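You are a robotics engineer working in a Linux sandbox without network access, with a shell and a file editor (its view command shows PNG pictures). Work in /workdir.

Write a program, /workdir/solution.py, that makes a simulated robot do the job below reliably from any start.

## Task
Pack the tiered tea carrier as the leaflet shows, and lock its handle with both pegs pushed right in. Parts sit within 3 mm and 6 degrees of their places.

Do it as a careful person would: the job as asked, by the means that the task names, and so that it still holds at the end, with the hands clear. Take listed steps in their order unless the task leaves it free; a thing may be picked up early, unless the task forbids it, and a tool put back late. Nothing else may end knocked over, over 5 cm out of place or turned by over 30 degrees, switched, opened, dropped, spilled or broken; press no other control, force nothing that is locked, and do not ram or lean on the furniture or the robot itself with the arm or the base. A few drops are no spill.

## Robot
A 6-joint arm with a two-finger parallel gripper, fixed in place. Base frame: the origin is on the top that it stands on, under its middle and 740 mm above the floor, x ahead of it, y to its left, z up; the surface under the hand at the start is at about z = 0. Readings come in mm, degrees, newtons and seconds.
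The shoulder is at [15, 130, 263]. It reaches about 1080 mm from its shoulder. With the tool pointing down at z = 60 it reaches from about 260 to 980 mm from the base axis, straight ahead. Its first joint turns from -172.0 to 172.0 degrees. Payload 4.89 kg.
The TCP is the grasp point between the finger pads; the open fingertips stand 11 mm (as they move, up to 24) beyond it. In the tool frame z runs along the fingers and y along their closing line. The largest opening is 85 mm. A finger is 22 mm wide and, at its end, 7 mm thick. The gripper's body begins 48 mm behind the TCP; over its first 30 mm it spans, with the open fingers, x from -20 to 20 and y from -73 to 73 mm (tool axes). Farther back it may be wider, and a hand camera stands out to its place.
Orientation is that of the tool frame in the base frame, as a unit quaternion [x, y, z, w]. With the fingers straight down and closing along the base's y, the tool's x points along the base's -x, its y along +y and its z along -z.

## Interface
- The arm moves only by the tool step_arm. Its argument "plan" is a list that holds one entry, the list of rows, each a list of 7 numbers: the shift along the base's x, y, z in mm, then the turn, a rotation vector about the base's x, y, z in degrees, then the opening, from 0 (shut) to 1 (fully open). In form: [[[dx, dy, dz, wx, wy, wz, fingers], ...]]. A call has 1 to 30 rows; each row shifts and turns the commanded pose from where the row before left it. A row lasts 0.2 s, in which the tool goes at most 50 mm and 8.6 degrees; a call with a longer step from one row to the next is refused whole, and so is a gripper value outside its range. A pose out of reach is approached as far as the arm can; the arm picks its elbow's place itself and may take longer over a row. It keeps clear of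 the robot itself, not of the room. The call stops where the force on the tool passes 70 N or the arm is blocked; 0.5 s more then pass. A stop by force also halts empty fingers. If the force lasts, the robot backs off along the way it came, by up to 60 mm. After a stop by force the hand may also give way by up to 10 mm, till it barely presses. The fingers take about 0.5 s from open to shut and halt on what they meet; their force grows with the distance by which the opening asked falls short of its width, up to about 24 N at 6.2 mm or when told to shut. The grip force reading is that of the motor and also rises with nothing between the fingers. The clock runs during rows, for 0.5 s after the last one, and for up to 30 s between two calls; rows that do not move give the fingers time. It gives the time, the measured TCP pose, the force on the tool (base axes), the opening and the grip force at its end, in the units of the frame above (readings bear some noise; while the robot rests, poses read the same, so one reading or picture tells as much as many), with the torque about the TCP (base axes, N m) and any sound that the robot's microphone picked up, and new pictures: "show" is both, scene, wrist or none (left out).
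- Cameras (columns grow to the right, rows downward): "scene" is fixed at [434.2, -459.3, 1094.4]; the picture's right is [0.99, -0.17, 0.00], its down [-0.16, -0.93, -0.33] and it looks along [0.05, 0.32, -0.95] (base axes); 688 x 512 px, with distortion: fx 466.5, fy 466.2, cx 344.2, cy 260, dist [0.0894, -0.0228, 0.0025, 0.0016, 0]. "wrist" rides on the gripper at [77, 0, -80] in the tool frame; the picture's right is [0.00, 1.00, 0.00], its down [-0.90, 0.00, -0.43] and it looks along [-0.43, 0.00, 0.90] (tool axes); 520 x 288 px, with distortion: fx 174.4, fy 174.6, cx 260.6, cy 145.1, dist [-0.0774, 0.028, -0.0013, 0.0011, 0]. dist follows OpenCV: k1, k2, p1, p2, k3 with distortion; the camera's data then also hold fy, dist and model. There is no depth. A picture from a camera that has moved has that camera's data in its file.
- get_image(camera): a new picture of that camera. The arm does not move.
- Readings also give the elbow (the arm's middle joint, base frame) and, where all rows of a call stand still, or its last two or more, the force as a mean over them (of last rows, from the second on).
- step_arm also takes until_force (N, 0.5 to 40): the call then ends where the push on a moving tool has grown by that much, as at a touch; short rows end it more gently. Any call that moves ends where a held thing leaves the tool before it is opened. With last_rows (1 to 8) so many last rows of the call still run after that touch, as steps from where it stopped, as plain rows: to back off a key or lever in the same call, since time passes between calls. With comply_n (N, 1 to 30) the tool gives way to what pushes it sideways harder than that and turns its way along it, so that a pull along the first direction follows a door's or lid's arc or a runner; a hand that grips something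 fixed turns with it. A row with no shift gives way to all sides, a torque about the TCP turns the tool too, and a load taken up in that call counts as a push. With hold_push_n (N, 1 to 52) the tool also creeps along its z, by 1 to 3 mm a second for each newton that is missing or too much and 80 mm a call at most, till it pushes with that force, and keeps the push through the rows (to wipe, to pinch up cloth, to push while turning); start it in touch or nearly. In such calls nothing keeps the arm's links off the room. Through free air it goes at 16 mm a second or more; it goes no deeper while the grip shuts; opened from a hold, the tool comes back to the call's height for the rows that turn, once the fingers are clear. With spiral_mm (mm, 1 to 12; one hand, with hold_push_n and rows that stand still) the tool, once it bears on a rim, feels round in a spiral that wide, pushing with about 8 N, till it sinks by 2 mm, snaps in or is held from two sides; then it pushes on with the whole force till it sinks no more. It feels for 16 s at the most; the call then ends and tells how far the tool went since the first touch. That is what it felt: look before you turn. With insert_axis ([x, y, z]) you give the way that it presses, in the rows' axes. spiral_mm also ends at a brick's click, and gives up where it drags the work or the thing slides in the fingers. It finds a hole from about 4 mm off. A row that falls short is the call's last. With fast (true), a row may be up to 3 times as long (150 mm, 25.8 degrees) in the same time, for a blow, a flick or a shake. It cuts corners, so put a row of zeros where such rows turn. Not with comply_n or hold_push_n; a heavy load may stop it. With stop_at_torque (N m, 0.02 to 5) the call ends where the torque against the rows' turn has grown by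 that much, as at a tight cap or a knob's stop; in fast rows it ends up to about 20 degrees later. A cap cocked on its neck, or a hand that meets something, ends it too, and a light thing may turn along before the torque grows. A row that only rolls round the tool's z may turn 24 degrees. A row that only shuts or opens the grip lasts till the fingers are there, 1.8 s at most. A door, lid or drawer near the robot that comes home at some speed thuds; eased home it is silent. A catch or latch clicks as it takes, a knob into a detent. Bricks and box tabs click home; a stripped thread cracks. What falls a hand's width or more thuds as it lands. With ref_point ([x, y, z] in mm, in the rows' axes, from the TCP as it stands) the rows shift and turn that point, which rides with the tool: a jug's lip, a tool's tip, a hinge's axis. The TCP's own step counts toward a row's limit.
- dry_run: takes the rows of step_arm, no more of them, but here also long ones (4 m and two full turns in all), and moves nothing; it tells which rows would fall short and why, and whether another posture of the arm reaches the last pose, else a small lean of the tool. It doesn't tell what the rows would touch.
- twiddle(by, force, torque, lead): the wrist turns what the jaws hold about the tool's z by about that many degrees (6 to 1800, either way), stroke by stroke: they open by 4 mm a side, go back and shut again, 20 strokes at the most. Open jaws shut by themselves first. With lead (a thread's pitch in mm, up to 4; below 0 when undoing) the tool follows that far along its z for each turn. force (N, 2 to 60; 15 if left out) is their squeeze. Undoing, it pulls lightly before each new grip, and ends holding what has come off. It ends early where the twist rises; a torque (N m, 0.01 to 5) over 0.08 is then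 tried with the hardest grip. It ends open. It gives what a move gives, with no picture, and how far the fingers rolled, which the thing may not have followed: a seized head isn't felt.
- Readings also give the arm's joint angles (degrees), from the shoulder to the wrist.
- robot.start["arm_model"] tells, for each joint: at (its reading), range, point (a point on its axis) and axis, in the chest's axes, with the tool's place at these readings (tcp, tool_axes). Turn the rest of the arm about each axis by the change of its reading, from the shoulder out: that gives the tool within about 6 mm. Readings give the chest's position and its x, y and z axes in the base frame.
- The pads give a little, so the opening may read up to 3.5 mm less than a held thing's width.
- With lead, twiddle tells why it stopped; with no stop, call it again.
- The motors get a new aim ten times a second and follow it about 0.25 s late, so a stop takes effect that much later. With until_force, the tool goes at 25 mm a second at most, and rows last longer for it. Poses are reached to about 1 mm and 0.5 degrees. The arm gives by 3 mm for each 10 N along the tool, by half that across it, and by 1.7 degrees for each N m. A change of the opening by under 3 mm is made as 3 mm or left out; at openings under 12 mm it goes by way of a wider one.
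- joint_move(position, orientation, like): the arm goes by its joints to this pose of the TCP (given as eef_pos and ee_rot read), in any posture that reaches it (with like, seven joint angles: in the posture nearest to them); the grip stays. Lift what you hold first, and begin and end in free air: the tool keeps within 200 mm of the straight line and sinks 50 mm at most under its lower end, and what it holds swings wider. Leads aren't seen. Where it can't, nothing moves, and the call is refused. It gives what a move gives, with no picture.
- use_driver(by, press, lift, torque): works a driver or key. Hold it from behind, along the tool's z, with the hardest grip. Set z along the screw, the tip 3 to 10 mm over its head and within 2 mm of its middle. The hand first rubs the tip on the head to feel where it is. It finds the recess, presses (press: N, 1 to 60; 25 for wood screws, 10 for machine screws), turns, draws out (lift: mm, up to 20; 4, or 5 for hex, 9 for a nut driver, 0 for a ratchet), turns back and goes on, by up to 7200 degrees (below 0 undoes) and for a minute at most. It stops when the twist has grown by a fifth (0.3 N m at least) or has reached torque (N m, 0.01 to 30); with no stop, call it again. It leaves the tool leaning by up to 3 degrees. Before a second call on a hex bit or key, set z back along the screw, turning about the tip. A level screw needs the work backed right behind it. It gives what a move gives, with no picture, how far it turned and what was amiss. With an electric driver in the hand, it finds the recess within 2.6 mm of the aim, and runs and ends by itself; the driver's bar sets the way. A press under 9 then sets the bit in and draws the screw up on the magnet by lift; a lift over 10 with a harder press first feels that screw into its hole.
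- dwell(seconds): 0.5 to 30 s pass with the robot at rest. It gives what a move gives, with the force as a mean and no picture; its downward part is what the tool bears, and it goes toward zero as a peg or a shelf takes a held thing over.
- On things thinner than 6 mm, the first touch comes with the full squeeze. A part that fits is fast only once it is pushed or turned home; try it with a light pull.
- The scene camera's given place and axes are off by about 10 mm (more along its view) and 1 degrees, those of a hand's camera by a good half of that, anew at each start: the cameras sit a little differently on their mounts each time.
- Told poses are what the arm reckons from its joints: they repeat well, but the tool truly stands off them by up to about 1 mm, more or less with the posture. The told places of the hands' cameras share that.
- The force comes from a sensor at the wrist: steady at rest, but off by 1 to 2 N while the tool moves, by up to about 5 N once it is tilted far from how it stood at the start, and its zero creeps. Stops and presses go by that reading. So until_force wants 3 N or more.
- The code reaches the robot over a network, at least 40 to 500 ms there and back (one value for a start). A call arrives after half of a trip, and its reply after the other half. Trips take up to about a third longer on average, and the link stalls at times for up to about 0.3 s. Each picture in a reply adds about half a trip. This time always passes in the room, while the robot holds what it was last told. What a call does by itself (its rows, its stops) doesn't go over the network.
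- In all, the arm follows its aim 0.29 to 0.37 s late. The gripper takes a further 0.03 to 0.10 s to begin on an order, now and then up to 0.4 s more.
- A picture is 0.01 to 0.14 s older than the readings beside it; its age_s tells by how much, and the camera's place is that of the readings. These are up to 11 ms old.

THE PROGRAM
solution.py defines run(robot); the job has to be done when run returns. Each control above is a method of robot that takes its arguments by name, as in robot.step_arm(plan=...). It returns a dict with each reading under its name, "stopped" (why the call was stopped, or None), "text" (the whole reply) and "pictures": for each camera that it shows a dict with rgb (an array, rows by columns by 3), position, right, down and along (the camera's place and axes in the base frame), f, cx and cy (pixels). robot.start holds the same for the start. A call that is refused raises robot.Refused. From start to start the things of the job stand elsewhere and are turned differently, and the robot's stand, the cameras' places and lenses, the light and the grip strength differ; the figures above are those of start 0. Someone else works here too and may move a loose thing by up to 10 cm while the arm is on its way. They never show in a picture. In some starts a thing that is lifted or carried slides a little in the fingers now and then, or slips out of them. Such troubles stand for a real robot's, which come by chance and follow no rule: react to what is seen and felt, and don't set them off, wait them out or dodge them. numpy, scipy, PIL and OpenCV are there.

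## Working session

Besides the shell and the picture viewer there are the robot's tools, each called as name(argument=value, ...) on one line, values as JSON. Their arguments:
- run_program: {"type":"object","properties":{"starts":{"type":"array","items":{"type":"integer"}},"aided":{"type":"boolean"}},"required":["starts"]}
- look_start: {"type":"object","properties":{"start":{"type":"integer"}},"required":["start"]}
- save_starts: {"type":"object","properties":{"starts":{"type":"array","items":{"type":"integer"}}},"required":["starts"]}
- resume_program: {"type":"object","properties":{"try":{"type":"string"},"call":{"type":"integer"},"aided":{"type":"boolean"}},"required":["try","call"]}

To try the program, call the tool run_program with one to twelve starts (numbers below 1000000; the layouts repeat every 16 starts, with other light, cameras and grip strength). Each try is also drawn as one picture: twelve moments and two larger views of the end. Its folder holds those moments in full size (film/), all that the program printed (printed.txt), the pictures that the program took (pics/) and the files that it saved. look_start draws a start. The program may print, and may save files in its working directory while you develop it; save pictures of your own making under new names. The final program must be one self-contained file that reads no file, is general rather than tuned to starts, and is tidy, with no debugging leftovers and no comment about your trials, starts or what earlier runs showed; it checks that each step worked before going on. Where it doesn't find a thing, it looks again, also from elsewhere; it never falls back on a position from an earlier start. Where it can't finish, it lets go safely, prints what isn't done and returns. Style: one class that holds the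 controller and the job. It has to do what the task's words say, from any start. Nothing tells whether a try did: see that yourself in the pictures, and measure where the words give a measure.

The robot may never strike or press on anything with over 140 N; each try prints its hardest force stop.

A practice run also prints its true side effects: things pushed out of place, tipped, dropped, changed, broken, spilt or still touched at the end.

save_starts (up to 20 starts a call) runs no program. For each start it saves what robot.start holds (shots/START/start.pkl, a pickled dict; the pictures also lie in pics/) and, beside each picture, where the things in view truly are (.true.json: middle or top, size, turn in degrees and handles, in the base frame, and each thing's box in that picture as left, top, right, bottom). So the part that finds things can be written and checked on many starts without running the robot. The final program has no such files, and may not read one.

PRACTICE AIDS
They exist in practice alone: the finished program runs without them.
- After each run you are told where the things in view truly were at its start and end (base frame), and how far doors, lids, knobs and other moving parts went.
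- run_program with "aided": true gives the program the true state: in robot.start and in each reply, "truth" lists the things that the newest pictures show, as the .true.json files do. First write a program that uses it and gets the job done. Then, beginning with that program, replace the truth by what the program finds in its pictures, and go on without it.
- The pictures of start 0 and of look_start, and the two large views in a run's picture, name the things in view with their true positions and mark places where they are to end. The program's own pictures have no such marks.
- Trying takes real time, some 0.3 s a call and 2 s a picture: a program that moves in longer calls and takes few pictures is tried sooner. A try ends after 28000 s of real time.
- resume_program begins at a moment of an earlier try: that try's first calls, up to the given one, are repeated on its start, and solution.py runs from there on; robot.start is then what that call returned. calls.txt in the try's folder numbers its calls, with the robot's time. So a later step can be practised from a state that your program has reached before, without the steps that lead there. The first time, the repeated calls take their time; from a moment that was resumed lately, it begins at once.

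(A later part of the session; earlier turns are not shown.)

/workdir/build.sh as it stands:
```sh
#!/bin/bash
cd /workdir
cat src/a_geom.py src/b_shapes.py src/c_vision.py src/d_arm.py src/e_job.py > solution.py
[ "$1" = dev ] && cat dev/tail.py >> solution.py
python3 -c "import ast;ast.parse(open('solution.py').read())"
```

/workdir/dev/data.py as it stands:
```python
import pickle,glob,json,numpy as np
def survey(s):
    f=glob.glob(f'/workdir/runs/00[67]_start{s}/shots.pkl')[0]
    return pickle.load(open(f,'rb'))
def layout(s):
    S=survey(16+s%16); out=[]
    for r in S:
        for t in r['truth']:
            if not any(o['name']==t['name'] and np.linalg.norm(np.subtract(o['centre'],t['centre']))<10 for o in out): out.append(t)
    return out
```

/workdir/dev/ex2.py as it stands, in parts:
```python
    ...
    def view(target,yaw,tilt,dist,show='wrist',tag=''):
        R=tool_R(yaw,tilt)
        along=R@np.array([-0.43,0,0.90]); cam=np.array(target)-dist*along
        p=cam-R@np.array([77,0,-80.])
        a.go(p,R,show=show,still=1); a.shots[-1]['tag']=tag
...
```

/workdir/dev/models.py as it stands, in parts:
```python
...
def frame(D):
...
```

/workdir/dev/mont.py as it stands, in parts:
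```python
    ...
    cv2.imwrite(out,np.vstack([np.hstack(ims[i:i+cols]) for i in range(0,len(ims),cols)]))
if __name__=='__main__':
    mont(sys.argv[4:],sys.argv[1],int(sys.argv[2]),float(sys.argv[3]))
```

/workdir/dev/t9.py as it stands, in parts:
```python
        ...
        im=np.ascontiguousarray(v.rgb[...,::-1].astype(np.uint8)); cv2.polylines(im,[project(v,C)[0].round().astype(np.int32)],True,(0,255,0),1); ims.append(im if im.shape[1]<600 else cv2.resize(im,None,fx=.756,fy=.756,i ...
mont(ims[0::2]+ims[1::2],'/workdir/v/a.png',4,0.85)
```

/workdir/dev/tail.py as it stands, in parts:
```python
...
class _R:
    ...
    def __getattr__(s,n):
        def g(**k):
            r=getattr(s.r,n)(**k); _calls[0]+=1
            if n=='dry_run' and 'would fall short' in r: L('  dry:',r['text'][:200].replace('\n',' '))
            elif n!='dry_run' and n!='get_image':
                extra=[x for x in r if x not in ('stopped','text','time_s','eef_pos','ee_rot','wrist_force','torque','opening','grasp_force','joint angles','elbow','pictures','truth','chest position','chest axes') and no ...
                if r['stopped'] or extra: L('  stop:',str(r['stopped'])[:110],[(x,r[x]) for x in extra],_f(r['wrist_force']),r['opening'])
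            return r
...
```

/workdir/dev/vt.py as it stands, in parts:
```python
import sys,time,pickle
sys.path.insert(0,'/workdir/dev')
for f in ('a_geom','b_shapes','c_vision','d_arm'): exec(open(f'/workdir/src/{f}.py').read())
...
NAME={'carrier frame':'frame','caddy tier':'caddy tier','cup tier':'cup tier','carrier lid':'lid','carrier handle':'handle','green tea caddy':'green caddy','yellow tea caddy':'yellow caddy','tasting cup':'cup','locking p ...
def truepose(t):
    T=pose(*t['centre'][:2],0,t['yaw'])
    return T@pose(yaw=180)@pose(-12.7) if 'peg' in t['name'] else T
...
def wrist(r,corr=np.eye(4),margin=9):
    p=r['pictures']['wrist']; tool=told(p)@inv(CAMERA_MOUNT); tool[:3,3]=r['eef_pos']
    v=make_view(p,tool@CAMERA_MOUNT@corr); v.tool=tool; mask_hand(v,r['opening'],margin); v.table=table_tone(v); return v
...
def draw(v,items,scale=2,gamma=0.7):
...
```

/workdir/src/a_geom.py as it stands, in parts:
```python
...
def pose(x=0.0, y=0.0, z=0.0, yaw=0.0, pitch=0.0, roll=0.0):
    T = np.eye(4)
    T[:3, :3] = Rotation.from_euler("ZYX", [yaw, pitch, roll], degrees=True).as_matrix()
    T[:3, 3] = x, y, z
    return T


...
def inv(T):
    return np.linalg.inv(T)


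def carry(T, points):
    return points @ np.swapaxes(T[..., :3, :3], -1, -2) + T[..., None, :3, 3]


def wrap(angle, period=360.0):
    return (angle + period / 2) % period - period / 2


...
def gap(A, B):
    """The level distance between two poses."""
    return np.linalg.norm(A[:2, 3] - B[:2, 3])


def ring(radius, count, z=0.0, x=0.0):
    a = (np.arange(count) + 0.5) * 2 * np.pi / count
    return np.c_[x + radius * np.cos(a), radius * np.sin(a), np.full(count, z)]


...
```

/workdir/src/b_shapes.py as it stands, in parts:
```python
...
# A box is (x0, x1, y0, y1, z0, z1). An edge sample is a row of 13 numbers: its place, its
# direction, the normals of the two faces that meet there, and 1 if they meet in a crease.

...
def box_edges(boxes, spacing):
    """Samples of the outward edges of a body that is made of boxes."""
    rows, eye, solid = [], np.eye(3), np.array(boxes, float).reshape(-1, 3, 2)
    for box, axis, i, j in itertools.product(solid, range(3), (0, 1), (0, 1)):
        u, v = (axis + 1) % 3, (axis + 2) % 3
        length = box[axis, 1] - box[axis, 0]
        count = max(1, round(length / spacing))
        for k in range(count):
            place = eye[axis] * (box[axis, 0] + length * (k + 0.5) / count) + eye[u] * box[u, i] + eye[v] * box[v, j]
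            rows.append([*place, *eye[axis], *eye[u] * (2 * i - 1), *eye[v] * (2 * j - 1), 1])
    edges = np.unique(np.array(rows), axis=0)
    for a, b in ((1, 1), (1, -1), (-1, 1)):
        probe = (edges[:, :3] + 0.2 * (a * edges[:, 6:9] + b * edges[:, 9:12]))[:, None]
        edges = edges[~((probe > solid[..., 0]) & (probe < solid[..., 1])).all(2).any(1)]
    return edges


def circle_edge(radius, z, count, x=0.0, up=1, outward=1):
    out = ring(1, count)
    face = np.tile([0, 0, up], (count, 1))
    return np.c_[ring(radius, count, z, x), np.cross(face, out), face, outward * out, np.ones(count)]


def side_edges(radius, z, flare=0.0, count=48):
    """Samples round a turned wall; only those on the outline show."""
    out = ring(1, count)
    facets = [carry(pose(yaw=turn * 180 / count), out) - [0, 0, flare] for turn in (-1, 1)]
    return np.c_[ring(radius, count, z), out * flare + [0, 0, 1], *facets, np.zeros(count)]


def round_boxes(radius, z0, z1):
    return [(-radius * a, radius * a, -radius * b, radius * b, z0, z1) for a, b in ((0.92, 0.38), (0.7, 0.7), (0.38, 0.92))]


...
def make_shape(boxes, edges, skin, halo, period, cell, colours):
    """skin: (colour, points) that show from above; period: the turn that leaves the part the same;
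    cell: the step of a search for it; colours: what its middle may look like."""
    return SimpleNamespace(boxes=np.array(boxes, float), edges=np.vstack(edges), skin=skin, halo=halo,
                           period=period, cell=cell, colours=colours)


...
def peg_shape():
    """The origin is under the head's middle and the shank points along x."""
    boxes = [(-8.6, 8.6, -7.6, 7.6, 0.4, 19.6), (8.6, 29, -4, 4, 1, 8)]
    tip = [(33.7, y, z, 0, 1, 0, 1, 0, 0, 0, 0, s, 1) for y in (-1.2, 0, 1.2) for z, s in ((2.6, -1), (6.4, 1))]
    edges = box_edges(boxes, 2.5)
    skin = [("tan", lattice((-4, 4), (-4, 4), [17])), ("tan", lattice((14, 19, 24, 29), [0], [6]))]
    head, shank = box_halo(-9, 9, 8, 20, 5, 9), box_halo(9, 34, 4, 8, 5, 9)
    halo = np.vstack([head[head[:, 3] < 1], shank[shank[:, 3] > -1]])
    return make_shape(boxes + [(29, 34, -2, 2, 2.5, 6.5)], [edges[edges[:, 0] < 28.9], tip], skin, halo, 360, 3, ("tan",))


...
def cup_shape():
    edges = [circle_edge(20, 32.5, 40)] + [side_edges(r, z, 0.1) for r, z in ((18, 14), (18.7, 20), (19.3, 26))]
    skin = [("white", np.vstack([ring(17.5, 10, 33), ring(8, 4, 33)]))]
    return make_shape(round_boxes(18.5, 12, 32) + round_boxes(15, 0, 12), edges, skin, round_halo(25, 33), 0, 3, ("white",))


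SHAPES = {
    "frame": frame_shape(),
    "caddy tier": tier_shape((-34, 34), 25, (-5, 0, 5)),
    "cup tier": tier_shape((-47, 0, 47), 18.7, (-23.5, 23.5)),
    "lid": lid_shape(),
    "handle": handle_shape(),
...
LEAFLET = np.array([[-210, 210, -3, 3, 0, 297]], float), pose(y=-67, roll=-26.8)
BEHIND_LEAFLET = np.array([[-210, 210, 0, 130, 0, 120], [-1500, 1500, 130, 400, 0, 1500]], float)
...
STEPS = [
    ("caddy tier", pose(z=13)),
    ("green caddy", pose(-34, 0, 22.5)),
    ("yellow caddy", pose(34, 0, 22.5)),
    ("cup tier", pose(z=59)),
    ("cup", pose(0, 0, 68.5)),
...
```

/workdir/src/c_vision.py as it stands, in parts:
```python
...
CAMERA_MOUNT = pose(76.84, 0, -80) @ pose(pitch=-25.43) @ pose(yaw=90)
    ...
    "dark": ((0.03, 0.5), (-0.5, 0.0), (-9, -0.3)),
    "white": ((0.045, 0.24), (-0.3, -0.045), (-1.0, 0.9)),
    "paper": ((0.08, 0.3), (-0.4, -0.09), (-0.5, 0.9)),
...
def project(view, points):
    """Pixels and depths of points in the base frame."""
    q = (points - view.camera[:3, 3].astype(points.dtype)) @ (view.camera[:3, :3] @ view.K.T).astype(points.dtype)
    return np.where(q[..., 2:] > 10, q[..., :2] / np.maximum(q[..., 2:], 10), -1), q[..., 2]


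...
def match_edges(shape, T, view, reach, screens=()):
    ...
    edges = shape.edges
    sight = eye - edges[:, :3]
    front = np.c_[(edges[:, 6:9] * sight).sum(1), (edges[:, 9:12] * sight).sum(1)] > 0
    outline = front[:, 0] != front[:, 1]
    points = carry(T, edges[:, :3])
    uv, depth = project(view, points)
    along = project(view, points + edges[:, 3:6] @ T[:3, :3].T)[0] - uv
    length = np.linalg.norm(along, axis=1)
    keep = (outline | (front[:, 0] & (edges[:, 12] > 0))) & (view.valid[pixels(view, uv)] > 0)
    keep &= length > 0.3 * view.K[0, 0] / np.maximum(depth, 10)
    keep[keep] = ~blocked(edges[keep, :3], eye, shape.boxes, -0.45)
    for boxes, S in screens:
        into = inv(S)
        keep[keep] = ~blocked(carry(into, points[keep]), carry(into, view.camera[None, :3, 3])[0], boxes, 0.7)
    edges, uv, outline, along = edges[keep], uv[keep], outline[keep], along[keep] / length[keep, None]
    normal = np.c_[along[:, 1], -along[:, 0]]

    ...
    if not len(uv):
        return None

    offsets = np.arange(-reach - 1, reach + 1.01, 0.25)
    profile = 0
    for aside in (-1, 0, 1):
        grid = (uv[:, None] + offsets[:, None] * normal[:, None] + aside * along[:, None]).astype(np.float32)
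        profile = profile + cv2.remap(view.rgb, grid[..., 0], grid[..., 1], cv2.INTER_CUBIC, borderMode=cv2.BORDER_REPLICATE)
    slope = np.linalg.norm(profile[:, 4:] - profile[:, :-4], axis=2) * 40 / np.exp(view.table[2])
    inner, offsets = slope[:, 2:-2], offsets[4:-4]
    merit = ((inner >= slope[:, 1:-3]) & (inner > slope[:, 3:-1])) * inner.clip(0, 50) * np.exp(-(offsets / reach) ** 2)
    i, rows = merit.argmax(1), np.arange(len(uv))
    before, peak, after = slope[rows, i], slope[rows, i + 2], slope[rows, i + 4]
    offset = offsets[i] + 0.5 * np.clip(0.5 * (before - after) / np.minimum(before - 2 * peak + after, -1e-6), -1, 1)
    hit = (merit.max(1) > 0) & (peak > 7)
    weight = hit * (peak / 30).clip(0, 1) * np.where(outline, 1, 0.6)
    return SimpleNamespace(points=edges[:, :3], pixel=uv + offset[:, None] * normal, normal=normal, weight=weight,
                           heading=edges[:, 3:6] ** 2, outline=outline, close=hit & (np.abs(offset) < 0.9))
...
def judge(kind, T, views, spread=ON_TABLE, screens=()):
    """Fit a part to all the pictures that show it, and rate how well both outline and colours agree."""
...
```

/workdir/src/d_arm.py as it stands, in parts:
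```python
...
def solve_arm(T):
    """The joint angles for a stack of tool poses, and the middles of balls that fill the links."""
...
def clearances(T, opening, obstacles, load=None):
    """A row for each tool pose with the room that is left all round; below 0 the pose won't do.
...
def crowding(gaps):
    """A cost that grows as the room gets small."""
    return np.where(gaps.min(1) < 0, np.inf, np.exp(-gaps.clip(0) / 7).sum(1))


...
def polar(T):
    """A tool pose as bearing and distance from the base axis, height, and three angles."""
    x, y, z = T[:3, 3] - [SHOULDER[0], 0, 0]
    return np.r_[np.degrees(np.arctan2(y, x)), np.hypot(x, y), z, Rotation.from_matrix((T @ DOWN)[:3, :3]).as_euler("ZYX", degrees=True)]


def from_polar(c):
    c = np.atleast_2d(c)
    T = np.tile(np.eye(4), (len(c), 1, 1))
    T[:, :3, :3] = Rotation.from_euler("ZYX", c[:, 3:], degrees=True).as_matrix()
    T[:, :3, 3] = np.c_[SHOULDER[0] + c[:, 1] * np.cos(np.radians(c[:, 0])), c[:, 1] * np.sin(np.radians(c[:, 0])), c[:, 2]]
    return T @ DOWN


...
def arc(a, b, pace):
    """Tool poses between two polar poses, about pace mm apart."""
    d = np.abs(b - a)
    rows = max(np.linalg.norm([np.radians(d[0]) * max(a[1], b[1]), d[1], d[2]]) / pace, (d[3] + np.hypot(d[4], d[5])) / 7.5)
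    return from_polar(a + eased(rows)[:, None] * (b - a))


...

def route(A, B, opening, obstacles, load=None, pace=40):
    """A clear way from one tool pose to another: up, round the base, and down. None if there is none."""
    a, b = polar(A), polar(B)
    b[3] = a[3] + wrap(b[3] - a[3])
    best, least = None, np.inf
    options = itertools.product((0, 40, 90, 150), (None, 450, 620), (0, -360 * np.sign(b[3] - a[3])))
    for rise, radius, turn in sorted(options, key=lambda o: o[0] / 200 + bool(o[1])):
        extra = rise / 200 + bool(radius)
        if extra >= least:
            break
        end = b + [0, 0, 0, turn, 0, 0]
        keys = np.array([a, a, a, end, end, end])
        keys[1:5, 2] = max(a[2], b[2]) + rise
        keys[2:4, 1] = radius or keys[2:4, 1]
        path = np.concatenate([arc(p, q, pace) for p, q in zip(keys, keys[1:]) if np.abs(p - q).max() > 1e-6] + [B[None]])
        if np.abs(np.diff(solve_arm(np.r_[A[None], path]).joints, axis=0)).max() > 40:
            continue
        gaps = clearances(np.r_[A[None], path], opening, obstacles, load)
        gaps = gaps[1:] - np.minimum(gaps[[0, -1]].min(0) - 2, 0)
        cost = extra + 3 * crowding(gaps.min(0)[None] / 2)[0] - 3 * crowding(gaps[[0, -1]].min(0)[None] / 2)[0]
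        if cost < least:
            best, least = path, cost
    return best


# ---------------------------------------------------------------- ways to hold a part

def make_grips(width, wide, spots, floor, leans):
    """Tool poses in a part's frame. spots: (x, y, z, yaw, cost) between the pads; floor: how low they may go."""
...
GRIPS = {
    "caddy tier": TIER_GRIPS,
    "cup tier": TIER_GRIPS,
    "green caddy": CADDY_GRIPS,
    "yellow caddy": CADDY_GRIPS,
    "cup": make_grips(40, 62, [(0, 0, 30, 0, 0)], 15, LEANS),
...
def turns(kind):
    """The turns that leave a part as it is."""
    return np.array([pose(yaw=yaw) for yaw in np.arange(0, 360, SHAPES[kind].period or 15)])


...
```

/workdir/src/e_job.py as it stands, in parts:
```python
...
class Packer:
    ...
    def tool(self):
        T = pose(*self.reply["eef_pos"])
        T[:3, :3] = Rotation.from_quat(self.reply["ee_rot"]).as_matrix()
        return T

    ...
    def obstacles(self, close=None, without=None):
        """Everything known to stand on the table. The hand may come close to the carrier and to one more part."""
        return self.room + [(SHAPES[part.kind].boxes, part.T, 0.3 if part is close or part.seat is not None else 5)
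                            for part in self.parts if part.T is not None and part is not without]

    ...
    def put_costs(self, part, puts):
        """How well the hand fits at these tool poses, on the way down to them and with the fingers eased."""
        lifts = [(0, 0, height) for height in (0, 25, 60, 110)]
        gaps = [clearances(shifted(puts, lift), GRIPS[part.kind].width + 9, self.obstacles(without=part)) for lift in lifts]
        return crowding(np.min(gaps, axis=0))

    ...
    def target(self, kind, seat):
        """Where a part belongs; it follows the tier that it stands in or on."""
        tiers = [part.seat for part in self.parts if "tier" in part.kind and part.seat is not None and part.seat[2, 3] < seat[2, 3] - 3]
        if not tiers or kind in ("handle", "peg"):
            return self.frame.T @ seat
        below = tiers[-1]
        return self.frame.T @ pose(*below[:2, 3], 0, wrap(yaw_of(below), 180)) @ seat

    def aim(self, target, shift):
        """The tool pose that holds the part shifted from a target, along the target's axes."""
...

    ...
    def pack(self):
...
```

run_program(starts=[4], aided=true)

```text
start 4: the program ran to its end; ended at 163 s after 61 calls; force stops 0; side effects: tc green is still touched; picture: runs/008_start4/film.png
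truly, at the start (base frame, mm): carrier frame middle [543.0, 62.0, 84.0], turned 145.0 degrees; caddy tier middle [351.0, 172.0, 26.0], turned -109.0 degrees; green tea caddy middle [231.0, 262.0, 17.0], turned -46.0 degrees; yellow tea caddy middle [196.0, 378.0, 17.0], turned -78.0 degrees; cup tier middle [248.0, -25.0, 26.0], turned -29.0 degrees; tasting cup middle [639.0, -411.0, 17.0], turned -139.0 degrees; tasting cup middle [766.0, -393.0, 17.0], turned -90.0 degrees; tasting cup middle [824.0, -341.0, 17.0], turned 43.0 degrees; carrier lid middle [685.0, -106.0, 16.0], turned 85.0 degrees; carrier handle middle [389.0, -279.0, 26.0], turned 127.0 degrees; locking peg middle [554.0, -251.0, 10.0], turned 178.0 degrees; locking peg middle [617.0, -335.0, 10.0], turned -8.0 degrees
truly, at the end (base frame, mm): carrier frame middle [543.0, 62.0, 84.0], turned 145.0 degrees; caddy tier middle [542.0, 62.0, 39.0], turned 144.0 degrees; green tea caddy middle [231.0, 262.0, 61.0], turned -46.0 degrees; yellow tea caddy middle [196.0, 378.0, 17.0], turned -78.0 degrees; cup tier middle [248.0, -25.0, 26.0], turned -29.0 degrees; tasting cup middle [639.0, -411.0, 17.0], turned -139.0 degrees; tasting cup middle [766.0, -393.0, 17.0], turned -90.0 degrees; tasting cup middle [824.0, -341.0, 17.0], turned 43.0 degrees; carrier lid middle [685.0, -106.0, 16.0], turned 85.0 degrees; carrier handle middle [389.0, -279.0, 26.0], turned 127.0 degrees; locking peg middle [554.0, -251.0, 10.0], turned 178.0 degrees; locking peg middle [617.0, -335.0, 10.0], turned -8.0 degrees; pale slat middle [-75.0, 527.0, 7.0], turned 45.0 degrees
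 seats[self.travel([self.aim(self.target(kind, seat), start) for seat in seats])]
                 ~~~~~~~~~~~^^^^^^^^^^^^^^^^^^^^^^^^^^^^^^^^^^^^^^^^^^^^^^^^^^^^^^^^^^^^^^
  File "solution.py", line 882, in travel
    raise Trouble("there is no clear way")
<run_path>.Trouble: there is no clear way
```

```bash
cd /workdir; head -40 runs/008_start4/log.txt | cut -c1-400; wc -l solution.py; tail -5 runs/008_start4/calls.txt | cut -c1-250
```

```text
[18] mount (-2.0 6.9 -0.6)(-0.1 0.1 -1.2) 4
[31] mount (-2.1 7.2 0.0)(-0.0 0.1 -1.1) 5
[31] stock [('frame', '(542 63 145)'), ('caddy tier', '(350 172 71)'), ('green caddy', '(229 263 -20)'), ('yellow caddy', '(195 378 -20)'), ('cup tier', '(247 -26 152)'), ('cup', False), ('cup', '(823 -338 -20)'), ('cup', '(636 -409 -20)'), ('lid', '(685 -105 85)'), ('handle', '(389 -280 127)'), ('peg', '(542 -251 1)'), ('peg', '(630 -338 168)')] cpu 43
[32] GRASP caddy tier ('(38 307 45 -109 -8 -0)', 1) cpu 0.3 t 88.6
[34]  track caddy tier True (0.9 -0.3 -0.2) 0.89
[36]  track caddy tier True (0.2 0.2 0.1) 0.86
[40]  held (-0.2 -0.0 0.4)(0.1 0.1 0.3) 0.94/64 open 6.0
[43]  held (0.0 -0.1 -0.2)(0.2 -0.1 -0.1) 0.82/64 open 6.0
[43]  carrier (-0.0 0.0 0.0)(0.0 0.0 -0.0) 0.00/0
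[47]  held (-0.0 -0.1 0.1)(-0.0 0.4 0.1) 0.92/64 open 6.0
[47]  carrier (0.1 0.1 0.0)(-0.0 0.0 -0.1) 0.62/32
[49]   stop: stopped in row 10: the force on the tool changed by as much as was asked; the commanded pose now lies on the r [('stopped in row 10', "the force on the tool changed by as much as was asked; the commanded pose now lies on the row's line, as far along as the tool got")] (-0.3 -0.2 0.0) 6.0
[49]  put off (0.4 -0.3 0.6)(-0.1 -0.3 -0.1) F (-0.3 -0.2 0.0)
[52]  carrier (-0.2 -0.1 -0.0)(0.0 0.0 0.2) 0.60/85
[52]  SEAT caddy tier (0.0 -0.6 0.1)(-0.6 -0.4 -0.3) 0.87/89
[53] GRASP green caddy ('(57 313 34 -170 -8 0)', 1) cpu 0.4 t 144.0
[55]  track green caddy True (1.9 -1.1 0.0) 0.73
[57]  track green caddy True (0.1 -0.0 0.0) 0.77
[61]  held (-0.4 -0.0 -0.1)(0.1 0.7 -0.0) 0.84/26 open 47.3
[61] Traceback (most recent call last):
  File "solution.py", line 1236, in run
    try: _run(_R(robot))
         ~~~~^^^^^^^^^^^
  File "solution.py", line 1195, in run
    Packer(robot).pack()
    ~~~~~~~~~~~~~~~~~~^^
  File "solution.py", line 1191, in pack
    self.put(part, seat)
    ~~~~~~~~^^^^^^^^^^^^
  File "solution.py", line 1160, in put
    seat = seats[self.travel([self.aim(self.target(kind, seat), start) for seat in seats])]
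                 ~~~~~~~~~~~^^^^^^^^^^^^^^^^^^^^^^^^^^^^^^^^^^^^^^^^^^^^^^^^^^^^^^^^^^^^^^
  File "solution.py", line 882, in travel
    raise Trouble("there is no clear way")
<run_path>.Trouble: there is no clear way

1238 solution.py
57 154.4 s step_arm
58 157.4 s step_arm
59 159.4 s step_arm
60 161.5 s step_arm
61 162.7 s step_arm
```

```bash
cd /workdir/dev; cat > fake.py <<'E'
import sys,time,pickle,traceback
sys.path.insert(0,'/workdir/dev')
from vt import *
exec(open('/workdir/src/e_job.py').read())
LEAF={0:(854,50,-49),1:(718,625,4),2:(905,1,-45),3:(769,633,-2),4:(917,-12,-46),5:(983,-190,-51),6:(814,637,-4),7:(605,-713,-84),8:(629,627,-3),9:(950,-112,-43),10:(761,625,-1),11:(653,633,-1),12:(851,5,-53),13:(257,-561,180),14:(940,-47,-43),15:(616,593,-3)}
class Rob:
    Refused=RuntimeError
    def __init__(s,T): s.T=T; s.t=0; s.start=s.rep(85); s.p=None
    def rep(s,o): return dict(eef_pos=s.T[:3,3].tolist(),ee_rot=Rotation.from_matrix(s.T[:3,:3]).as_quat().tolist(),opening=o,stopped=None,time_s=s.t,wrist_force=[0,0,0])
    def step_arm(s,plan,**k):
        for r in plan[0]:
            assert np.linalg.norm(r[:3])<=50 and np.linalg.norm(r[3:6])<=8.6,r
            s.T=s.T.copy(); s.T[:3,3]+=r[:3]; s.T[:3,:3]=Rotation.from_rotvec(r[3:6],degrees=True).as_matrix()@s.T[:3,:3]; s.t+=.2
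        return s.rep(r[6]*85 or s.w)
    def dry_run(s,plan): return {}
def make(s,jit=None):
    class P(Packer):
        def snap(self): return SimpleNamespace(tool=self.tool())
        def track(self,part,v): self.robot.w=GRIPS[part.kind].width; return True
        def track_held(self,*a): pass
        def track_carrier(self,*a): return SimpleNamespace(share=1)
        def note_put(self,*a): pass
        def note_seat(self,*a): pass
        def take_stock(self):
            Lf=pose(*LEAF[s][:2],0,LEAF[s][2])@pose(y=-29)
            self.room=[(LEAFLET[0],Lf@LEAFLET[1],14),(BEHIND_LEAFLET,Lf,14)]
            for t in layout(s):
                k=NAME[t['name']]
                for p in self.parts:
                    if p.kind==k and p.T is None: p.T=truepose(t); break
            b=polar(self.frame.T)[0]; self.robot.T=from_polar((b,450,330,b+180,-10,0))[0]; self.reply=self.robot.rep(85)
    return P(Rob(np.eye(4)))
def fit_edges(shape,T,*a,**k): return SimpleNamespace(T=T,share=1,count=100)
if __name__=='__main__':
    for s in map(int,sys.argv[1:]):
        p=make(s); t0=time.time()
        try: p.pack(); e='ok'
        except Trouble as x: e=str(x)
        print(s,e,sum(q.seat is not None for q in p.parts),p.held and p.held.part.kind,round(p.robot.t),round(time.time()-t0))
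E
cat > p2.py <<'E'
from fake import *
import fake
p=make(4)
try: p.pack()
except Trouble: pass
part=p.held.part; ob=p.obstacles(without=part); load=(SHAPES[part.kind].boxes,p.held.T,ob)
print(polar(p.tool()).round())
seat=STEPS[1][1]; c=p.put_costs(part,p.target(part.kind,seat)@turns(part.kind)@inv(p.held.T)); print(c.round(2))
E
python3 p2.py
```

```text
[  57.  314.   79. -136.   -8.    0.]
[ inf  inf  inf  inf  inf  inf  inf  inf  inf 0.9  1.17  inf  inf  inf
  inf 0.91  inf  inf  inf  inf  inf  inf  inf  inf]
```

```bash
cd /workdir/dev; cat >> p2.py <<'E'
def names(ob,load): return [f'lo{i+1}' for i in range(6)]+[f'hi{i+1}' for i in range(6)]+['fwd','pole','wr-up','plate-l','links z','col','poleh','upper','fore','plate']+[f'h{i}' for i in range(len(ob))]+['table']+[f'l{i}' for i in range(len(ob))]+(['Lcol','Lpole','Lupper','Lfore','Lplate']+[f'L{i}' for i in range(len(ob))] if load else [])
N=names(ob,load)
for k in range(24):
    G=p.aim(p.target(part.kind,seat@turns(part.kind)[k]),(0,0,0)); g=clearances(G[None],56.5,ob)[0]; j=g.argmin(); print(k,N[j],g[j].round(1),end=' | ')
print()
for k in (9,10,15):
    G=p.aim(p.target(part.kind,seat@turns(part.kind)[k]),(0,0,161.5)); a=polar(p.tool()); b=polar(G); print(b.round()); b[3]=a[3]+wrap(b[3]-a[3])
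    for rise in (0,40):
        m=a.copy(); m[2]=b[2]+rise; n=b.copy(); n[2]+=rise
        for u,v in ((a,m),(m,n)):
            g=clearances(arc(u,v,28),47.5,ob,load); j=g.min(0).argmin(); print(rise,N[j],g[:,j].round())
E
python3 p2.py
```

```text
[  57.  314.   79. -136.   -8.    0.]
[ inf  inf  inf  inf  inf  inf  inf  inf  inf 0.9  1.17  inf  inf  inf
  inf 0.91  inf  inf  inf  inf  inf  inf  inf  inf]
0 h2 -12.2 | 1 h2 -12.8 | 2 h2 -5.8 | 3 h2 -11.5 | 4 h2 -23.8 | 5 h2 -22.3 | 6 h2 -16.0 | 7 h2 -16.9 | 8 h2 -3.5 | 9 h3 3.3 | 10 h2 1.9 | 11 h2 -6.5 | 12 h2 -5.9 | 13 h2 -6.5 | 14 hi6 -12.7 | 15 h3 3.3 | 16 h2 -3.5 | 17 h2 -16.9 | 18 h2 -16.0 | 19 h2 -22.3 | 20 h2 -23.8 | 21 h2 -11.5 | 22 h2 -5.8 | 23 h2 -12.8 | 
[  5. 513. 218. -80.  -8.  -0.]
0 pole [143. 112.  75.  44.  19.   4.  -2.]
0 pole [  3.  13.  26.  38.  50.  61.  72.  81.  91.  99. 108. 115. 122. 129.
 135. 140. 145. 150. 154. 157. 158.]
40 pole [143. 115.  80.  51.  26.   6. -10. -19. -22.]
40 pole [-18.  -8.   5.  17.  29.  40.  50.  60.  70.  79.  87.  95. 102. 109.
 116. 121. 127. 132. 136. 140. 141.]
[  5. 512. 218. -65.  -8.   0.]
0 pole [143. 112.  75.  44.  19.   4.  -2.]
0 pole [  3.  13.  26.  38.  50.  61.  71.  80.  89.  98. 105. 113. 119. 125.
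 131. 136. 141. 145. 149. 152. 153.]
40 pole [143. 115.  80.  51.  26.   6. -10. -19. -22.]
40 pole [-18.  -8.   4.  17.  28.  39.  49.  59.  68.  77.  85.  92.  99. 106.
 112. 117. 122. 127. 132. 135. 136.]
[  5. 511. 218.  10.  -8.   0.]
0 pole [143. 112.  75.  44.  19.   4.  -2.]
0 hi6 [ 550.  569.  594.  619.  645.  671.  698.  726.  754.  782.  811.  841.
  871.  901.  931.  961.  992. 1022.  -27.    3.   26.   35.]
40 pole [143. 115.  80.  51.  26.   6. -10. -19. -22.]
40 hi6 [ 550.  569.  594.  619.  645.  671.  698.  726.  754.  782.  811.  841.
  871.  901.  931.  961.  992. 1022.  -27.    3.   26.   35.]
```

```bash
cd /workdir; python3 - <<'E'
s=open('src/d_arm.py').read()
a=s.index('def route('); b=s.index('# ---------------------------------------------------------------- ways to hold')
s=s[:a]+'''def route(A, B, opening, obstacles, load=None, pace=40):
    """A clear way from one tool pose to another: up, round the base, and down. None if there is none."""
    a, b = polar(A), polar(B)
    b[3] = a[3] + wrap(b[3] - a[3])
    ends = clearances(np.array([A, B]), opening, obstacles, load).min(0)
    excused = np.minimum(ends - 2, 0)
    best, least = None, np.inf
    options = itertools.product((0, 40, 90, 160), (0, 420, 520, 640), (False, True), (0, -360 * np.sign(b[3] - a[3])))
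    for extra, rise, radius, slant, turn in sorted((o[0] / 200 + 0.4 * bool(o[1]) + 0.2 * o[2] + abs(o[3]) / 1000, *o) for o in options):
        if extra >= least - 0.2:
            break
        end = b + [0, 0, 0, turn, 0, 0]
        keys = np.array([a, a, a, end, end, end])
        keys[1:5, 2] = max(a[2], b[2]) + rise
        keys[2:4, 1] = radius or keys[2:4, 1]
        if slant:
            keys[[1, 4]] = a, end
            keys[2:4, 1] = radius or max(a[1], b[1])
        path = np.concatenate([A[None]] + [arc(p, q, pace) for p, q in zip(keys, keys[1:]) if np.abs(p - q).max() > 1e-6])
        if np.abs(np.diff(solve_arm(path).joints, axis=0)).max(initial=0) < 40:
            gaps = clearances(path, opening, obstacles, load).min(0)
            cost = extra + 3 * (crowding((gaps - excused)[None] / 2)[0] - crowding((ends - excused)[None] / 2)[0])
            if cost < least:
                best, least = path, cost
    return best


'''+s[b:]
s=s.replace("        if np.abs(np.diff(solve_arm(path).joints, axis=0)).max(initial=0) < 40:","        if np.abs(np.diff(solve_arm(path).joints, axis=0)).max(initial=0) < 40:")
open('src/d_arm.py','w').write(s)
E
cd dev; export OMP_NUM_THREADS=1 OPENBLAS_NUM_THREADS=1; python3 fake.py $(seq 0 7) & python3 fake.py $(seq 8 15); wait
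```

```text
8 ok 12 None 257 4
9 ok 12 None 280 4
10 ok 12 None 271 4
11 ok 12 None 272 4
12 no way to hold the peg 11 None 243 5
13 ok 12 None 260 4
14 ok 12 None 266 3
15 ok 12 None 273 5
0 ok 12 None 269 4
1 ok 12 None 270 6
2 ok 12 None 265 4
3 ok 12 None 270 5
4 ok 12 None 278 4
5 ok 12 None 271 4
6 ok 12 None 257 4
7 ok 12 None 278 5
```

```bash
cd /workdir; sed -i "s/if r\['stopped'\] or extra: L('  stop:',str(r\['stopped'\])\[:110\],\[(x,r\[x\]) for x in extra\]/extra=[x for x in extra if not x.startswith('stopped in')]\n                if r['stopped'] or extra: L('  stop:',str(r['stopped'])[:70],[(x,r[x]) for x in extra]/" dev/tail.py; ./build.sh dev
```

```text
(no output)
```

run_program(starts=[4], aided=true)

```text
start 4: the program ran to its end; ended at 450 s after 190 calls; force stops 0; side effects: none; picture: runs/009_start4/film.png
truly, at the start (base frame, mm): carrier frame middle [543.0, 62.0, 84.0], turned 145.0 degrees; caddy tier middle [351.0, 172.0, 26.0], turned -109.0 degrees; green tea caddy middle [231.0, 262.0, 17.0], turned -46.0 degrees; yellow tea caddy middle [196.0, 378.0, 17.0], turned -78.0 degrees; cup tier middle [248.0, -25.0, 26.0], turned -29.0 degrees; tasting cup middle [639.0, -411.0, 17.0], turned -139.0 degrees; tasting cup middle [766.0, -393.0, 17.0], turned -90.0 degrees; tasting cup middle [824.0, -341.0, 17.0], turned 43.0 degrees; carrier lid middle [685.0, -106.0, 16.0], turned 85.0 degrees; carrier handle middle [389.0, -279.0, 26.0], turned 127.0 degrees; locking peg middle [554.0, -251.0, 10.0], turned 178.0 degrees; locking peg middle [617.0, -335.0, 10.0], turned -8.0 degrees
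truly, at the end (base frame, mm): carrier frame middle [543.0, 62.0, 84.0], turned 145.0 degrees; caddy tier middle [542.0, 62.0, 39.0], turned 145.0 degrees; cup tier middle [542.0, 62.0, 85.0], turned -36.0 degrees; tasting cup middle [543.0, 62.0, 84.0], turned -80.0 degrees; tasting cup middle [766.0, -393.0, 17.0], turned -90.0 degrees; tasting cup middle [581.0, 34.0, 85.0], turned 177.0 degrees; carrier lid middle [685.0, -106.0, 16.0], turned 85.0 degrees; carrier handle middle [389.0, -279.0, 26.0], turned 127.0 degrees; locking peg middle [554.0, -251.0, 10.0], turned 178.0 degrees; locking peg middle [617.0, -335.0, 10.0], turned -8.0 degrees; tea carrier leaflet middle [919.0, -14.0, 133.0], turned -45.0 degrees
    if not self.pick(part, self.target(kind, seat) @ turns(kind)):
           ~~~~~~~~~^^^^^^^^^^^^^^^^^^^^^^^^^^^^^^^^^^^^^^^^^^^^^
  File "solution.py", line 1117, in pick
    raise Trouble(f"the {part.kind} doesn't stay where it is seen")
<run_path>.Trouble: the cup doesn't stay where it is seen
```

```bash
cd /workdir; tail -n +13 runs/009_start4/log.txt | cut -c1-200
```

```text
[49]  put off (0.4 -0.1 0.3)(-0.2 0.1 -0.1) F (-0.7 -0.2 1.6)
[52]  carrier (-0.1 0.4 0.0)(-0.0 -0.0 -0.2) 0.56/85
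[52]  SEAT caddy tier (0.2 -0.2 0.3)(-0.6 -0.3 0.0) 0.89/89
[53] GRASP green caddy ('(57 313 34 -170 -8 -0)', 1) cpu 0.2 t 148.8
[55]  track green caddy True (1.3 -0.6 -0.0) 0.78
[57]  track green caddy True (0.4 0.1 -0.0) 0.78
[61]  held (0.2 -0.2 -0.1)(-0.5 -0.0 -0.0) 0.85/26 open 47.3
[65]  held (0.3 -0.0 0.7)(0.0 -0.9 -0.0) 0.80/24 open 47.3
[65]  carrier (-0.2 -0.3 0.1)(0.0 -0.0 0.1) 0.93/116
[69]  held (0.2 -0.2 0.9)(-0.6 -0.6 -0.0) 0.82/24 open 47.3
[69]  carrier (-0.3 0.5 0.1)(0.0 -0.0 -0.0) 0.64/69
[71]   stop: stopped in row 8: the force on the tool changed by as much as was aske [] (-0.5 0.4 0.9) 47.3
[71]  put off (0.1 0.1 0.2)(0.1 -0.1 -0.2) F (-0.5 0.4 0.9)
[74]  carrier (-0.0 -0.2 0.3)(0.0 -0.0 0.0) 0.87/178
[74]  SEAT green caddy (-0.1 0.5 -0.7)(-0.2 -0.2 -0.0) 0.90/26
[75] GRASP yellow caddy ('(70 402 33 -20 0 0)', 1) cpu 0.3 t 198.0
[78]  track yellow caddy True (0.6 -0.5 0.0) 0.53
[80]  track yellow caddy True (-0.2 -0.1 0.0) 0.53
[84]  held (-0.4 -0.0 1.3)(-0.1 0.3 0.0) 0.78/24 open 47.3
[88]  held (0.5 -0.2 -0.1)(-0.4 -0.2 -0.0) 0.79/24 open 47.3
[88]  carrier (0.8 0.2 -0.1)(-0.0 0.0 -0.1) 0.95/95
[92]  held (0.5 -0.0 0.9)(0.1 -0.9 0.0) 0.65/24 open 47.3
[92]  carrier (0.3 -0.6 0.0)(0.0 0.0 0.1) 0.72/87
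[94]   stop: stopped in row 9: the force on the tool changed by as much as was aske [] (-0.2 0.1 0.8) 47.3
[94]  put off (0.4 -0.6 0.1)(0.1 0.2 -0.0) F (-0.2 0.1 0.8)
[97]  carrier (-0.3 0.6 0.0)(0.0 0.0 -0.2) 0.81/143
[97]  SEAT yellow caddy (-0.2 -1.0 -0.6)(0.3 0.1 -0.0) 0.66/30
[98] GRASP cup tier ('(5 216 46 151 -24 0)', 3) cpu 0.6 t 255.3
[100]  track cup tier True (1.2 0.0 0.1) 0.55
[102]  track cup tier True (0.1 -0.2 0.1) 0.41
[106]  held (-0.2 -0.1 0.6)(0.2 -0.2 -0.0) 0.87/70 open 6.0
[109]  held (-0.2 -0.0 0.8)(-0.6 0.3 -0.0) 0.98/67 open 6.0
[109]  carrier (0.0 -0.0 0.0)(0.0 0.0 0.0) 0.00/0
[112]  held (-0.1 -0.1 0.1)(-0.1 0.0 0.0) 0.94/67 open 6.0
[112]  carrier (-0.3 0.0 -0.0)(-0.0 -0.0 -0.0) 0.64/25
[114]   stop: stopped in row 8: the force on the tool changed by as much as was aske [] (0.2 -0.8 -1.8) 6.0
[114]  put off (0.5 0.0 2.5)(-0.4 -0.3 0.0) F (0.2 -0.8 -1.8)
[117]  carrier (0.2 0.7 -0.0)(-0.0 0.0 -0.4) 0.56/70
[117]  SEAT cup tier (0.3 0.1 0.0)(-0.5 -0.4 0.1) 0.93/94
[118] GRASP cup ('(-35 706 36 130 -0 -0)', 1) cpu 0.3 t 299.4
[120]  track cup True (1.9 0.0 0.0) 0.46
[122]  track cup True (-0.1 -0.6 -0.0) 0.36
[126]  held (-0.6 0.1 0.6)(0.5 0.8 -0.0) 0.61/13 open 39.6
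[130]  held (-1.5 -0.1 0.3)(-0.3 -0.7 0.0) 0.88/15 open 39.6
[130]  carrier (0.4 -0.4 -0.1)(-0.0 0.0 0.4) 0.92/166
[133]  held (-0.1 -0.1 -0.0)(0.0 -0.7 0.0) 0.55/15 open 39.6
[133]  carrier (0.3 -0.3 0.4)(-0.0 -0.0 -0.1) 0.68/144
[135]   stop: stopped in row 10: the force on the tool changed by as much as was ask [] (-0.1 0.2 1.3) 39.6
[135]  put off (-0.3 0.1 -0.7)(-0.0 -0.1 -0.3) F (-0.1 0.2 1.3)
[138]  carrier (-0.3 0.2 -0.3)(-0.0 -0.0 0.0) 0.77/198
[138]  SEAT cup (0.3 0.0 1.3)(0.5 0.4 -0.0) 0.94/30
[139] GRASP cup ('(-24 836 37 -170 -8 -0)', 1) cpu 0.2 t 346.9
[141]  track cup True (1.6 -2.9 -0.0) 0.38
[143]  track cup True (0.1 -0.1 -0.0) 0.48
[147]  held (0.1 -0.0 -0.1)(0.0 1.4 -0.0) 0.47/16 open 39.3
[150]  held (-0.2 -0.2 0.5)(-0.4 2.9 0.0) 0.78/17 open 39.3
[150]  carrier (0.0 0.5 -0.0)(-0.0 0.0 -0.1) 0.73/104
[153]  held (0.3 0.0 -0.3)(0.0 -0.1 0.0) 0.76/12 open 39.3
[153]  carrier (0.2 -0.3 0.2)(0.0 0.0 -0.2) 0.59/125
[155]   stop: stopped in row 10: the force on the tool changed by as much as was ask [] (-0.1 0.7 1.3) 39.3
[155]  put off (-0.5 0.0 -1.1)(-0.2 0.2 0.1) F (-0.1 0.7 1.3)
[158]  carrier (-0.1 0.2 -0.0)(-0.0 -0.0 0.3) 0.80/174
[158]  SEAT cup (0.2 -0.1 0.7)(0.3 -0.1 -0.0) 0.85/25
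[163] hunted cup (766.5 -393.6 0.0)
[164] GRASP cup ('(-29 808 37 -20 -8 -0)', 1) cpu 0.2 t 405.9
[166]  track cup True (1.6 -0.2 -0.0) 0.37
[168]  track cup False False False
[171] hunted cup (766.3 -393.2 -0.0)
[172] GRASP cup ('(-29 807 37 -20 -8 -0)', 1) cpu 0.3 t 418.6
[174]  track cup True (-1.9 0.6 -0.0) 0.43
[176]  track cup False False False
[179] hunted cup (766.3 -392.7 0.0)
[180] GRASP cup ('(-29 807 37 -20 -8 -0)', 1) cpu 0.3 t 431.3
[182]  track cup True (1.5 -1.6 -0.0) 0.46
[184]  track cup False False False
[187] hunted cup (766.4 -392.9 0.0)
[188] GRASP cup ('(-29 807 37 -20 -8 -0)', 1) cpu 0.3 t 444.2
[190]  track cup False False False
[190] Traceback (most recent call last):
  File "solution.py", line 1239, in run
    try: _run(_R(robot))
         ~~~~^^^^^^^^^^^
  File "solution.py", line 1197, in run
    Packer(robot).pack()
    ~~~~~~~~~~~~~~~~~~^^
  File "solution.py", line 1191, in pack
    if not self.pick(part, self.target(kind, seat) @ turns(kind)):
           ~~~~~~~~~^^^^^^^^^^^^^^^^^^^^^^^^^^^^^^^^^^^^^^^^^^^^^
  File "solution.py", line 1117, in pick
    raise Trouble(f"the {part.kind} doesn't stay where it is seen")
<run_path>.Trouble: the cup doesn't stay where it is seen
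```

```bash
cd /workdir/dev; cat > sv.py <<'E'
from vt import *
import glob
def load(run):
    return pickle.load(open(glob.glob(f'/workdir/runs/{run}*/snaps.pkl')[0],'rb'))
def vw(s):
    v=wrist(s['reply'],inv(CAMERA_MOUNT)@s['mount'],4); v.table=s['table']; return v
def items(s,v):
    out=[(k,T) for k,T,seat in s['parts'] if T is not None and not (s['held'] and seat is None and k==s['held'][0])]
    return out+([(s['held'][0],v.tool@s['held'][1])] if s['held'] else [])
def sheet(ims,cols,out='/workdir/v/a.png'):
    while len(ims)%cols: ims.append(np.zeros_like(ims[0]))
    cv2.imwrite(out,np.vstack([np.hstack(ims[i:i+cols]) for i in range(0,len(ims),cols)]))
if __name__=='__main__':
    S=load(sys.argv[1]); mode=sys.argv[2]; ims=[]
    for c in map(int,sys.argv[3:]):
        s=min(S,key=lambda s:abs(s['call']-c)); v=vw(s)
        if 'z' in mode: im=draw(v,items(s,v) if 'o' in mode else [],4)[70*4:220*4,185*4:335*4]; im=cv2.resize(im,(440,440),interpolation=cv2.INTER_AREA)
        else: im=draw(v,items(s,v) if 'o' in mode else [],1.3)
        cv2.putText(im,str(s['call']),(4,16),0,0.55,(0,255,255),1); ims.append(im)
    sheet(ims,4 if 'z' in mode else 2)
E
python3 sv.py 009 zo 120 122 126 133 166 168 138 158
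```

```text
(no output)
```

View /workdir/v/a.png

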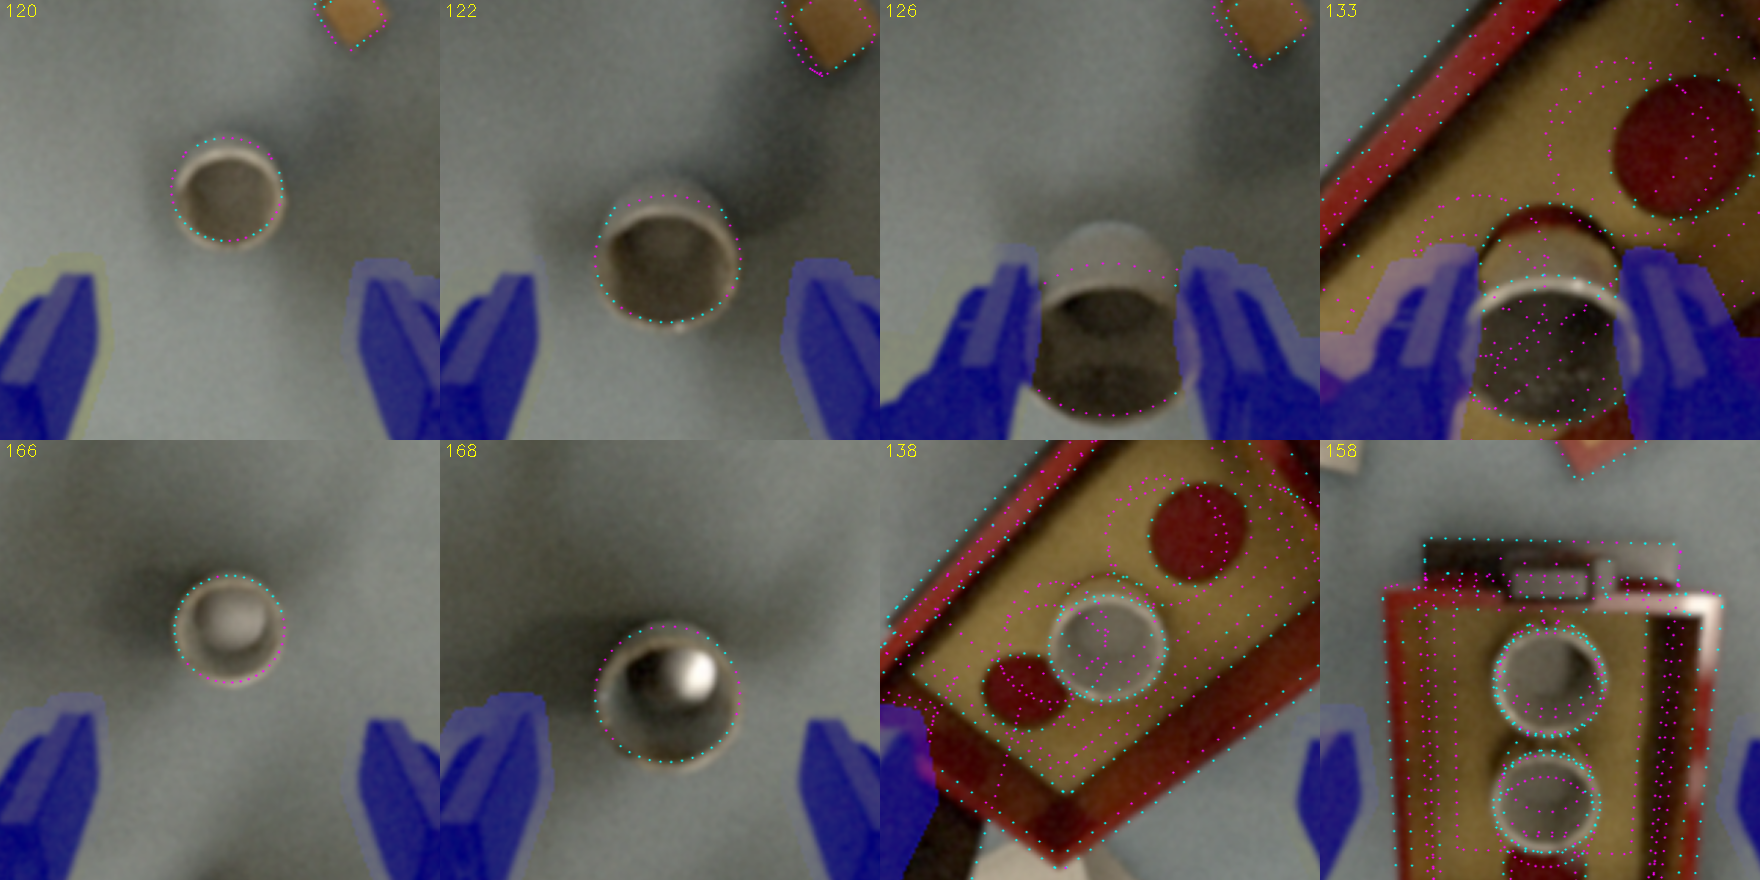

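```bash
cd /workdir; python3 - <<'E'
s=open('src/b_shapes.py').read()
s=s.replace('''# direction, the normals of the two faces that meet there, and 1 if they meet in a crease.''','''# direction, the normals of the two faces that meet there, and its sort.

SMOOTH, CREASE, BRIGHT_RIM = 0, 1, 2
''').replace("BRIGHT_RIM = 0, 1, 2\n\n\ndef","BRIGHT_RIM = 0, 1, 2\n\n\ndef")
s=s.replace("*eye[v] * (2 * j - 1), 1])","*eye[v] * (2 * j - 1), CREASE])")
s=s.replace("def circle_edge(radius, z, count, x=0.0, up=1, outward=1):","def circle_edge(radius, z, count, x=0.0, up=1, outward=1, sort=CREASE):").replace("outward * out, np.ones(count)]","outward * out, np.full(count, sort)]")
s=s.replace("*facets, np.zeros(count)]","*facets, np.full(count, SMOOTH)]").replace("0, 0, 0, s, 1) for y","0, 0, 0, s, CREASE) for y")
s=s.replace("    edges = [circle_edge(20, 32.5, 40)] + [side_edges(r, z, 0.1) for r, z in ((18, 14), (18.7, 20), (19.3, 26))]",
"    edges = [circle_edge(20, 32.7, 32, sort=BRIGHT_RIM), circle_edge(17.7, 32.7, 32, outward=-1, sort=BRIGHT_RIM)]\n    edges += [side_edges(r, z, 0.1) for r, z in ((18, 14), (18.7, 20))]")
s=s.replace('''np.vstack([ring(17.5, 10, 33), ring(8, 4, 33)]))]
    return make_shape(round_boxes(18.5''','''np.vstack([ring(18, 12, 33), ring(8, 4, 33)]))]
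    return make_shape(round_boxes(18.5''')
open('src/b_shapes.py','w').write(s)
s=open('src/c_vision.py').read()
s=s.replace("(front[:, 0] & (edges[:, 12] > 0))","(front[:, 0] & (edges[:, 12] != SMOOTH))")
s=s.replace('''    slope = np.linalg.norm(profile[:, 4:] - profile[:, :-4], axis=2) * 40 / np.exp(view.table[2])
''','''    change = (profile[:, 4:] - profile[:, :-4]) * 40 / np.exp(view.table[2])
    slope, rim = np.linalg.norm(change, axis=2), edges[:, 12] == BRIGHT_RIM
    inward = np.sign(((project(view, carry(T, edges[:, :3] - edges[:, 9:12]))[0] - uv) * normal).sum(1))
    slope[rim] = (inward[:, None] * (change @ [1.8, 0.5, -0.6]))[rim]
    outline = outline | rim
''')
s=s.replace('"white": ((0.045, 0.24), (-0.3, -0.045), (-1.0, 0.9)),','"white": ((0.045, 0.3), (-0.38, -0.04), (-1.6, 1.2)),')
open('src/c_vision.py','w').write(s)
E
cd dev; cat > t12.py <<'E'
from sv import *
S=load('009')
tr=[truepose(t) for t in layout(4) if 'tasting' in t['name']]
for s in S:
    v=vw(s)
    if s['call'] in (120,122,141,143,166,168,174,176,190):
        T=min(tr,key=lambda T:gap(T,v.tool)); o=[]
        for d in ((0,0),(2.5,0),(-2,2)):
            f=judge('cup',pose(*d)@T,[v]); o.append(((f.T-T)[:2,3].round(1).tolist(),round(f.share,2),round(f.quality,2)))
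        print(s['call'],*o)
    if s['held'] and s['held'][0]=='cup':
        f=fit_edges(SHAPES['cup'],v.tool@s['held'][1],[v],(1.5,0.4,1.5,1.5,3,1.5),3,(),s['held'][2]); print('held',s['call'],(inv(v.tool)@f.T)[:3,3].round(1),round(f.share,2),round(f.count))
V=[vw(s) for s in S[:10]]
for v in V: v.table=S[9]['table']
for T in tr: f=judge('cup',T,V); print((f.T-T)[:2,3].round(1),f.share,f.quality)
E
python3 t12.py | sed 's/np.float64//g'
```

```text
120 ([0.4, -1.5], (0.61), (0.49)) ([0.3, -1.5], (0.54), (0.44)) ([0.3, -1.6], (0.58), (0.46))
122 ([-0.0, -1.3], (0.7), (0.52)) ([-0.0, -1.3], (0.7), (0.52)) ([-0.0, -1.3], (0.72), (0.53))
held 126 [-2.8 -0.6 34.3] 0.6 39
held 130 [-3.2 -0.  33.4] 0.62 40
held 133 [-3.7 -0.3 34.2] 0.57 40
141 ([1.1, 0.6], (0.75), (0.46)) ([1.1, 0.6], (0.75), (0.46)) ([1.1, 0.6], (0.75), (0.46))
143 ([0.6, 0.4], (0.91), (0.56)) ([0.6, 0.4], (0.91), (0.56)) ([0.6, 0.4], (0.93), (0.57))
held 147 [-4.5  0.1 37.2] 0.57 40
held 150 [-5.8  0.6 36.5] 0.71 39
held 153 [-6.   0.7 37.1] 0.5 40
166 ([-1.2, -0.6], (0.77), (0.44)) ([-1.2, -0.6], (0.72), (0.42)) ([-1.2, -0.6], (0.73), (0.42))
168 ([-0.8, -0.8], (0.62), (0.28)) ([-0.8, -0.8], (0.57), (0.26)) ([-0.8, -0.8], (0.59), (0.27))
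174 ([-1.3, 0.2], (0.67), (0.4)) ([-1.3, 0.2], (0.69), (0.42)) ([-1.3, 0.2], (0.69), (0.42))
176 ([-1.2, -1.1], (0.59), (0.27)) ([-1.2, -1.1], (0.57), (0.26)) ([-1.2, -1.0], (0.55), (0.26))
190 ([-1.3, -0.2], (0.66), (0.36)) ([-1.3, -0.2], (0.66), (0.36)) ([-1.3, -0.2], (0.66), (0.36))
[ 0.3 -5.7] 0.28965474812343195 0.22262533939870321
[ 0.4 -0.7] 0.3229050640226395 0.22503862711038614
[ 3.9 -3.6] 0.35253192994935034 0.2007618790263847
```

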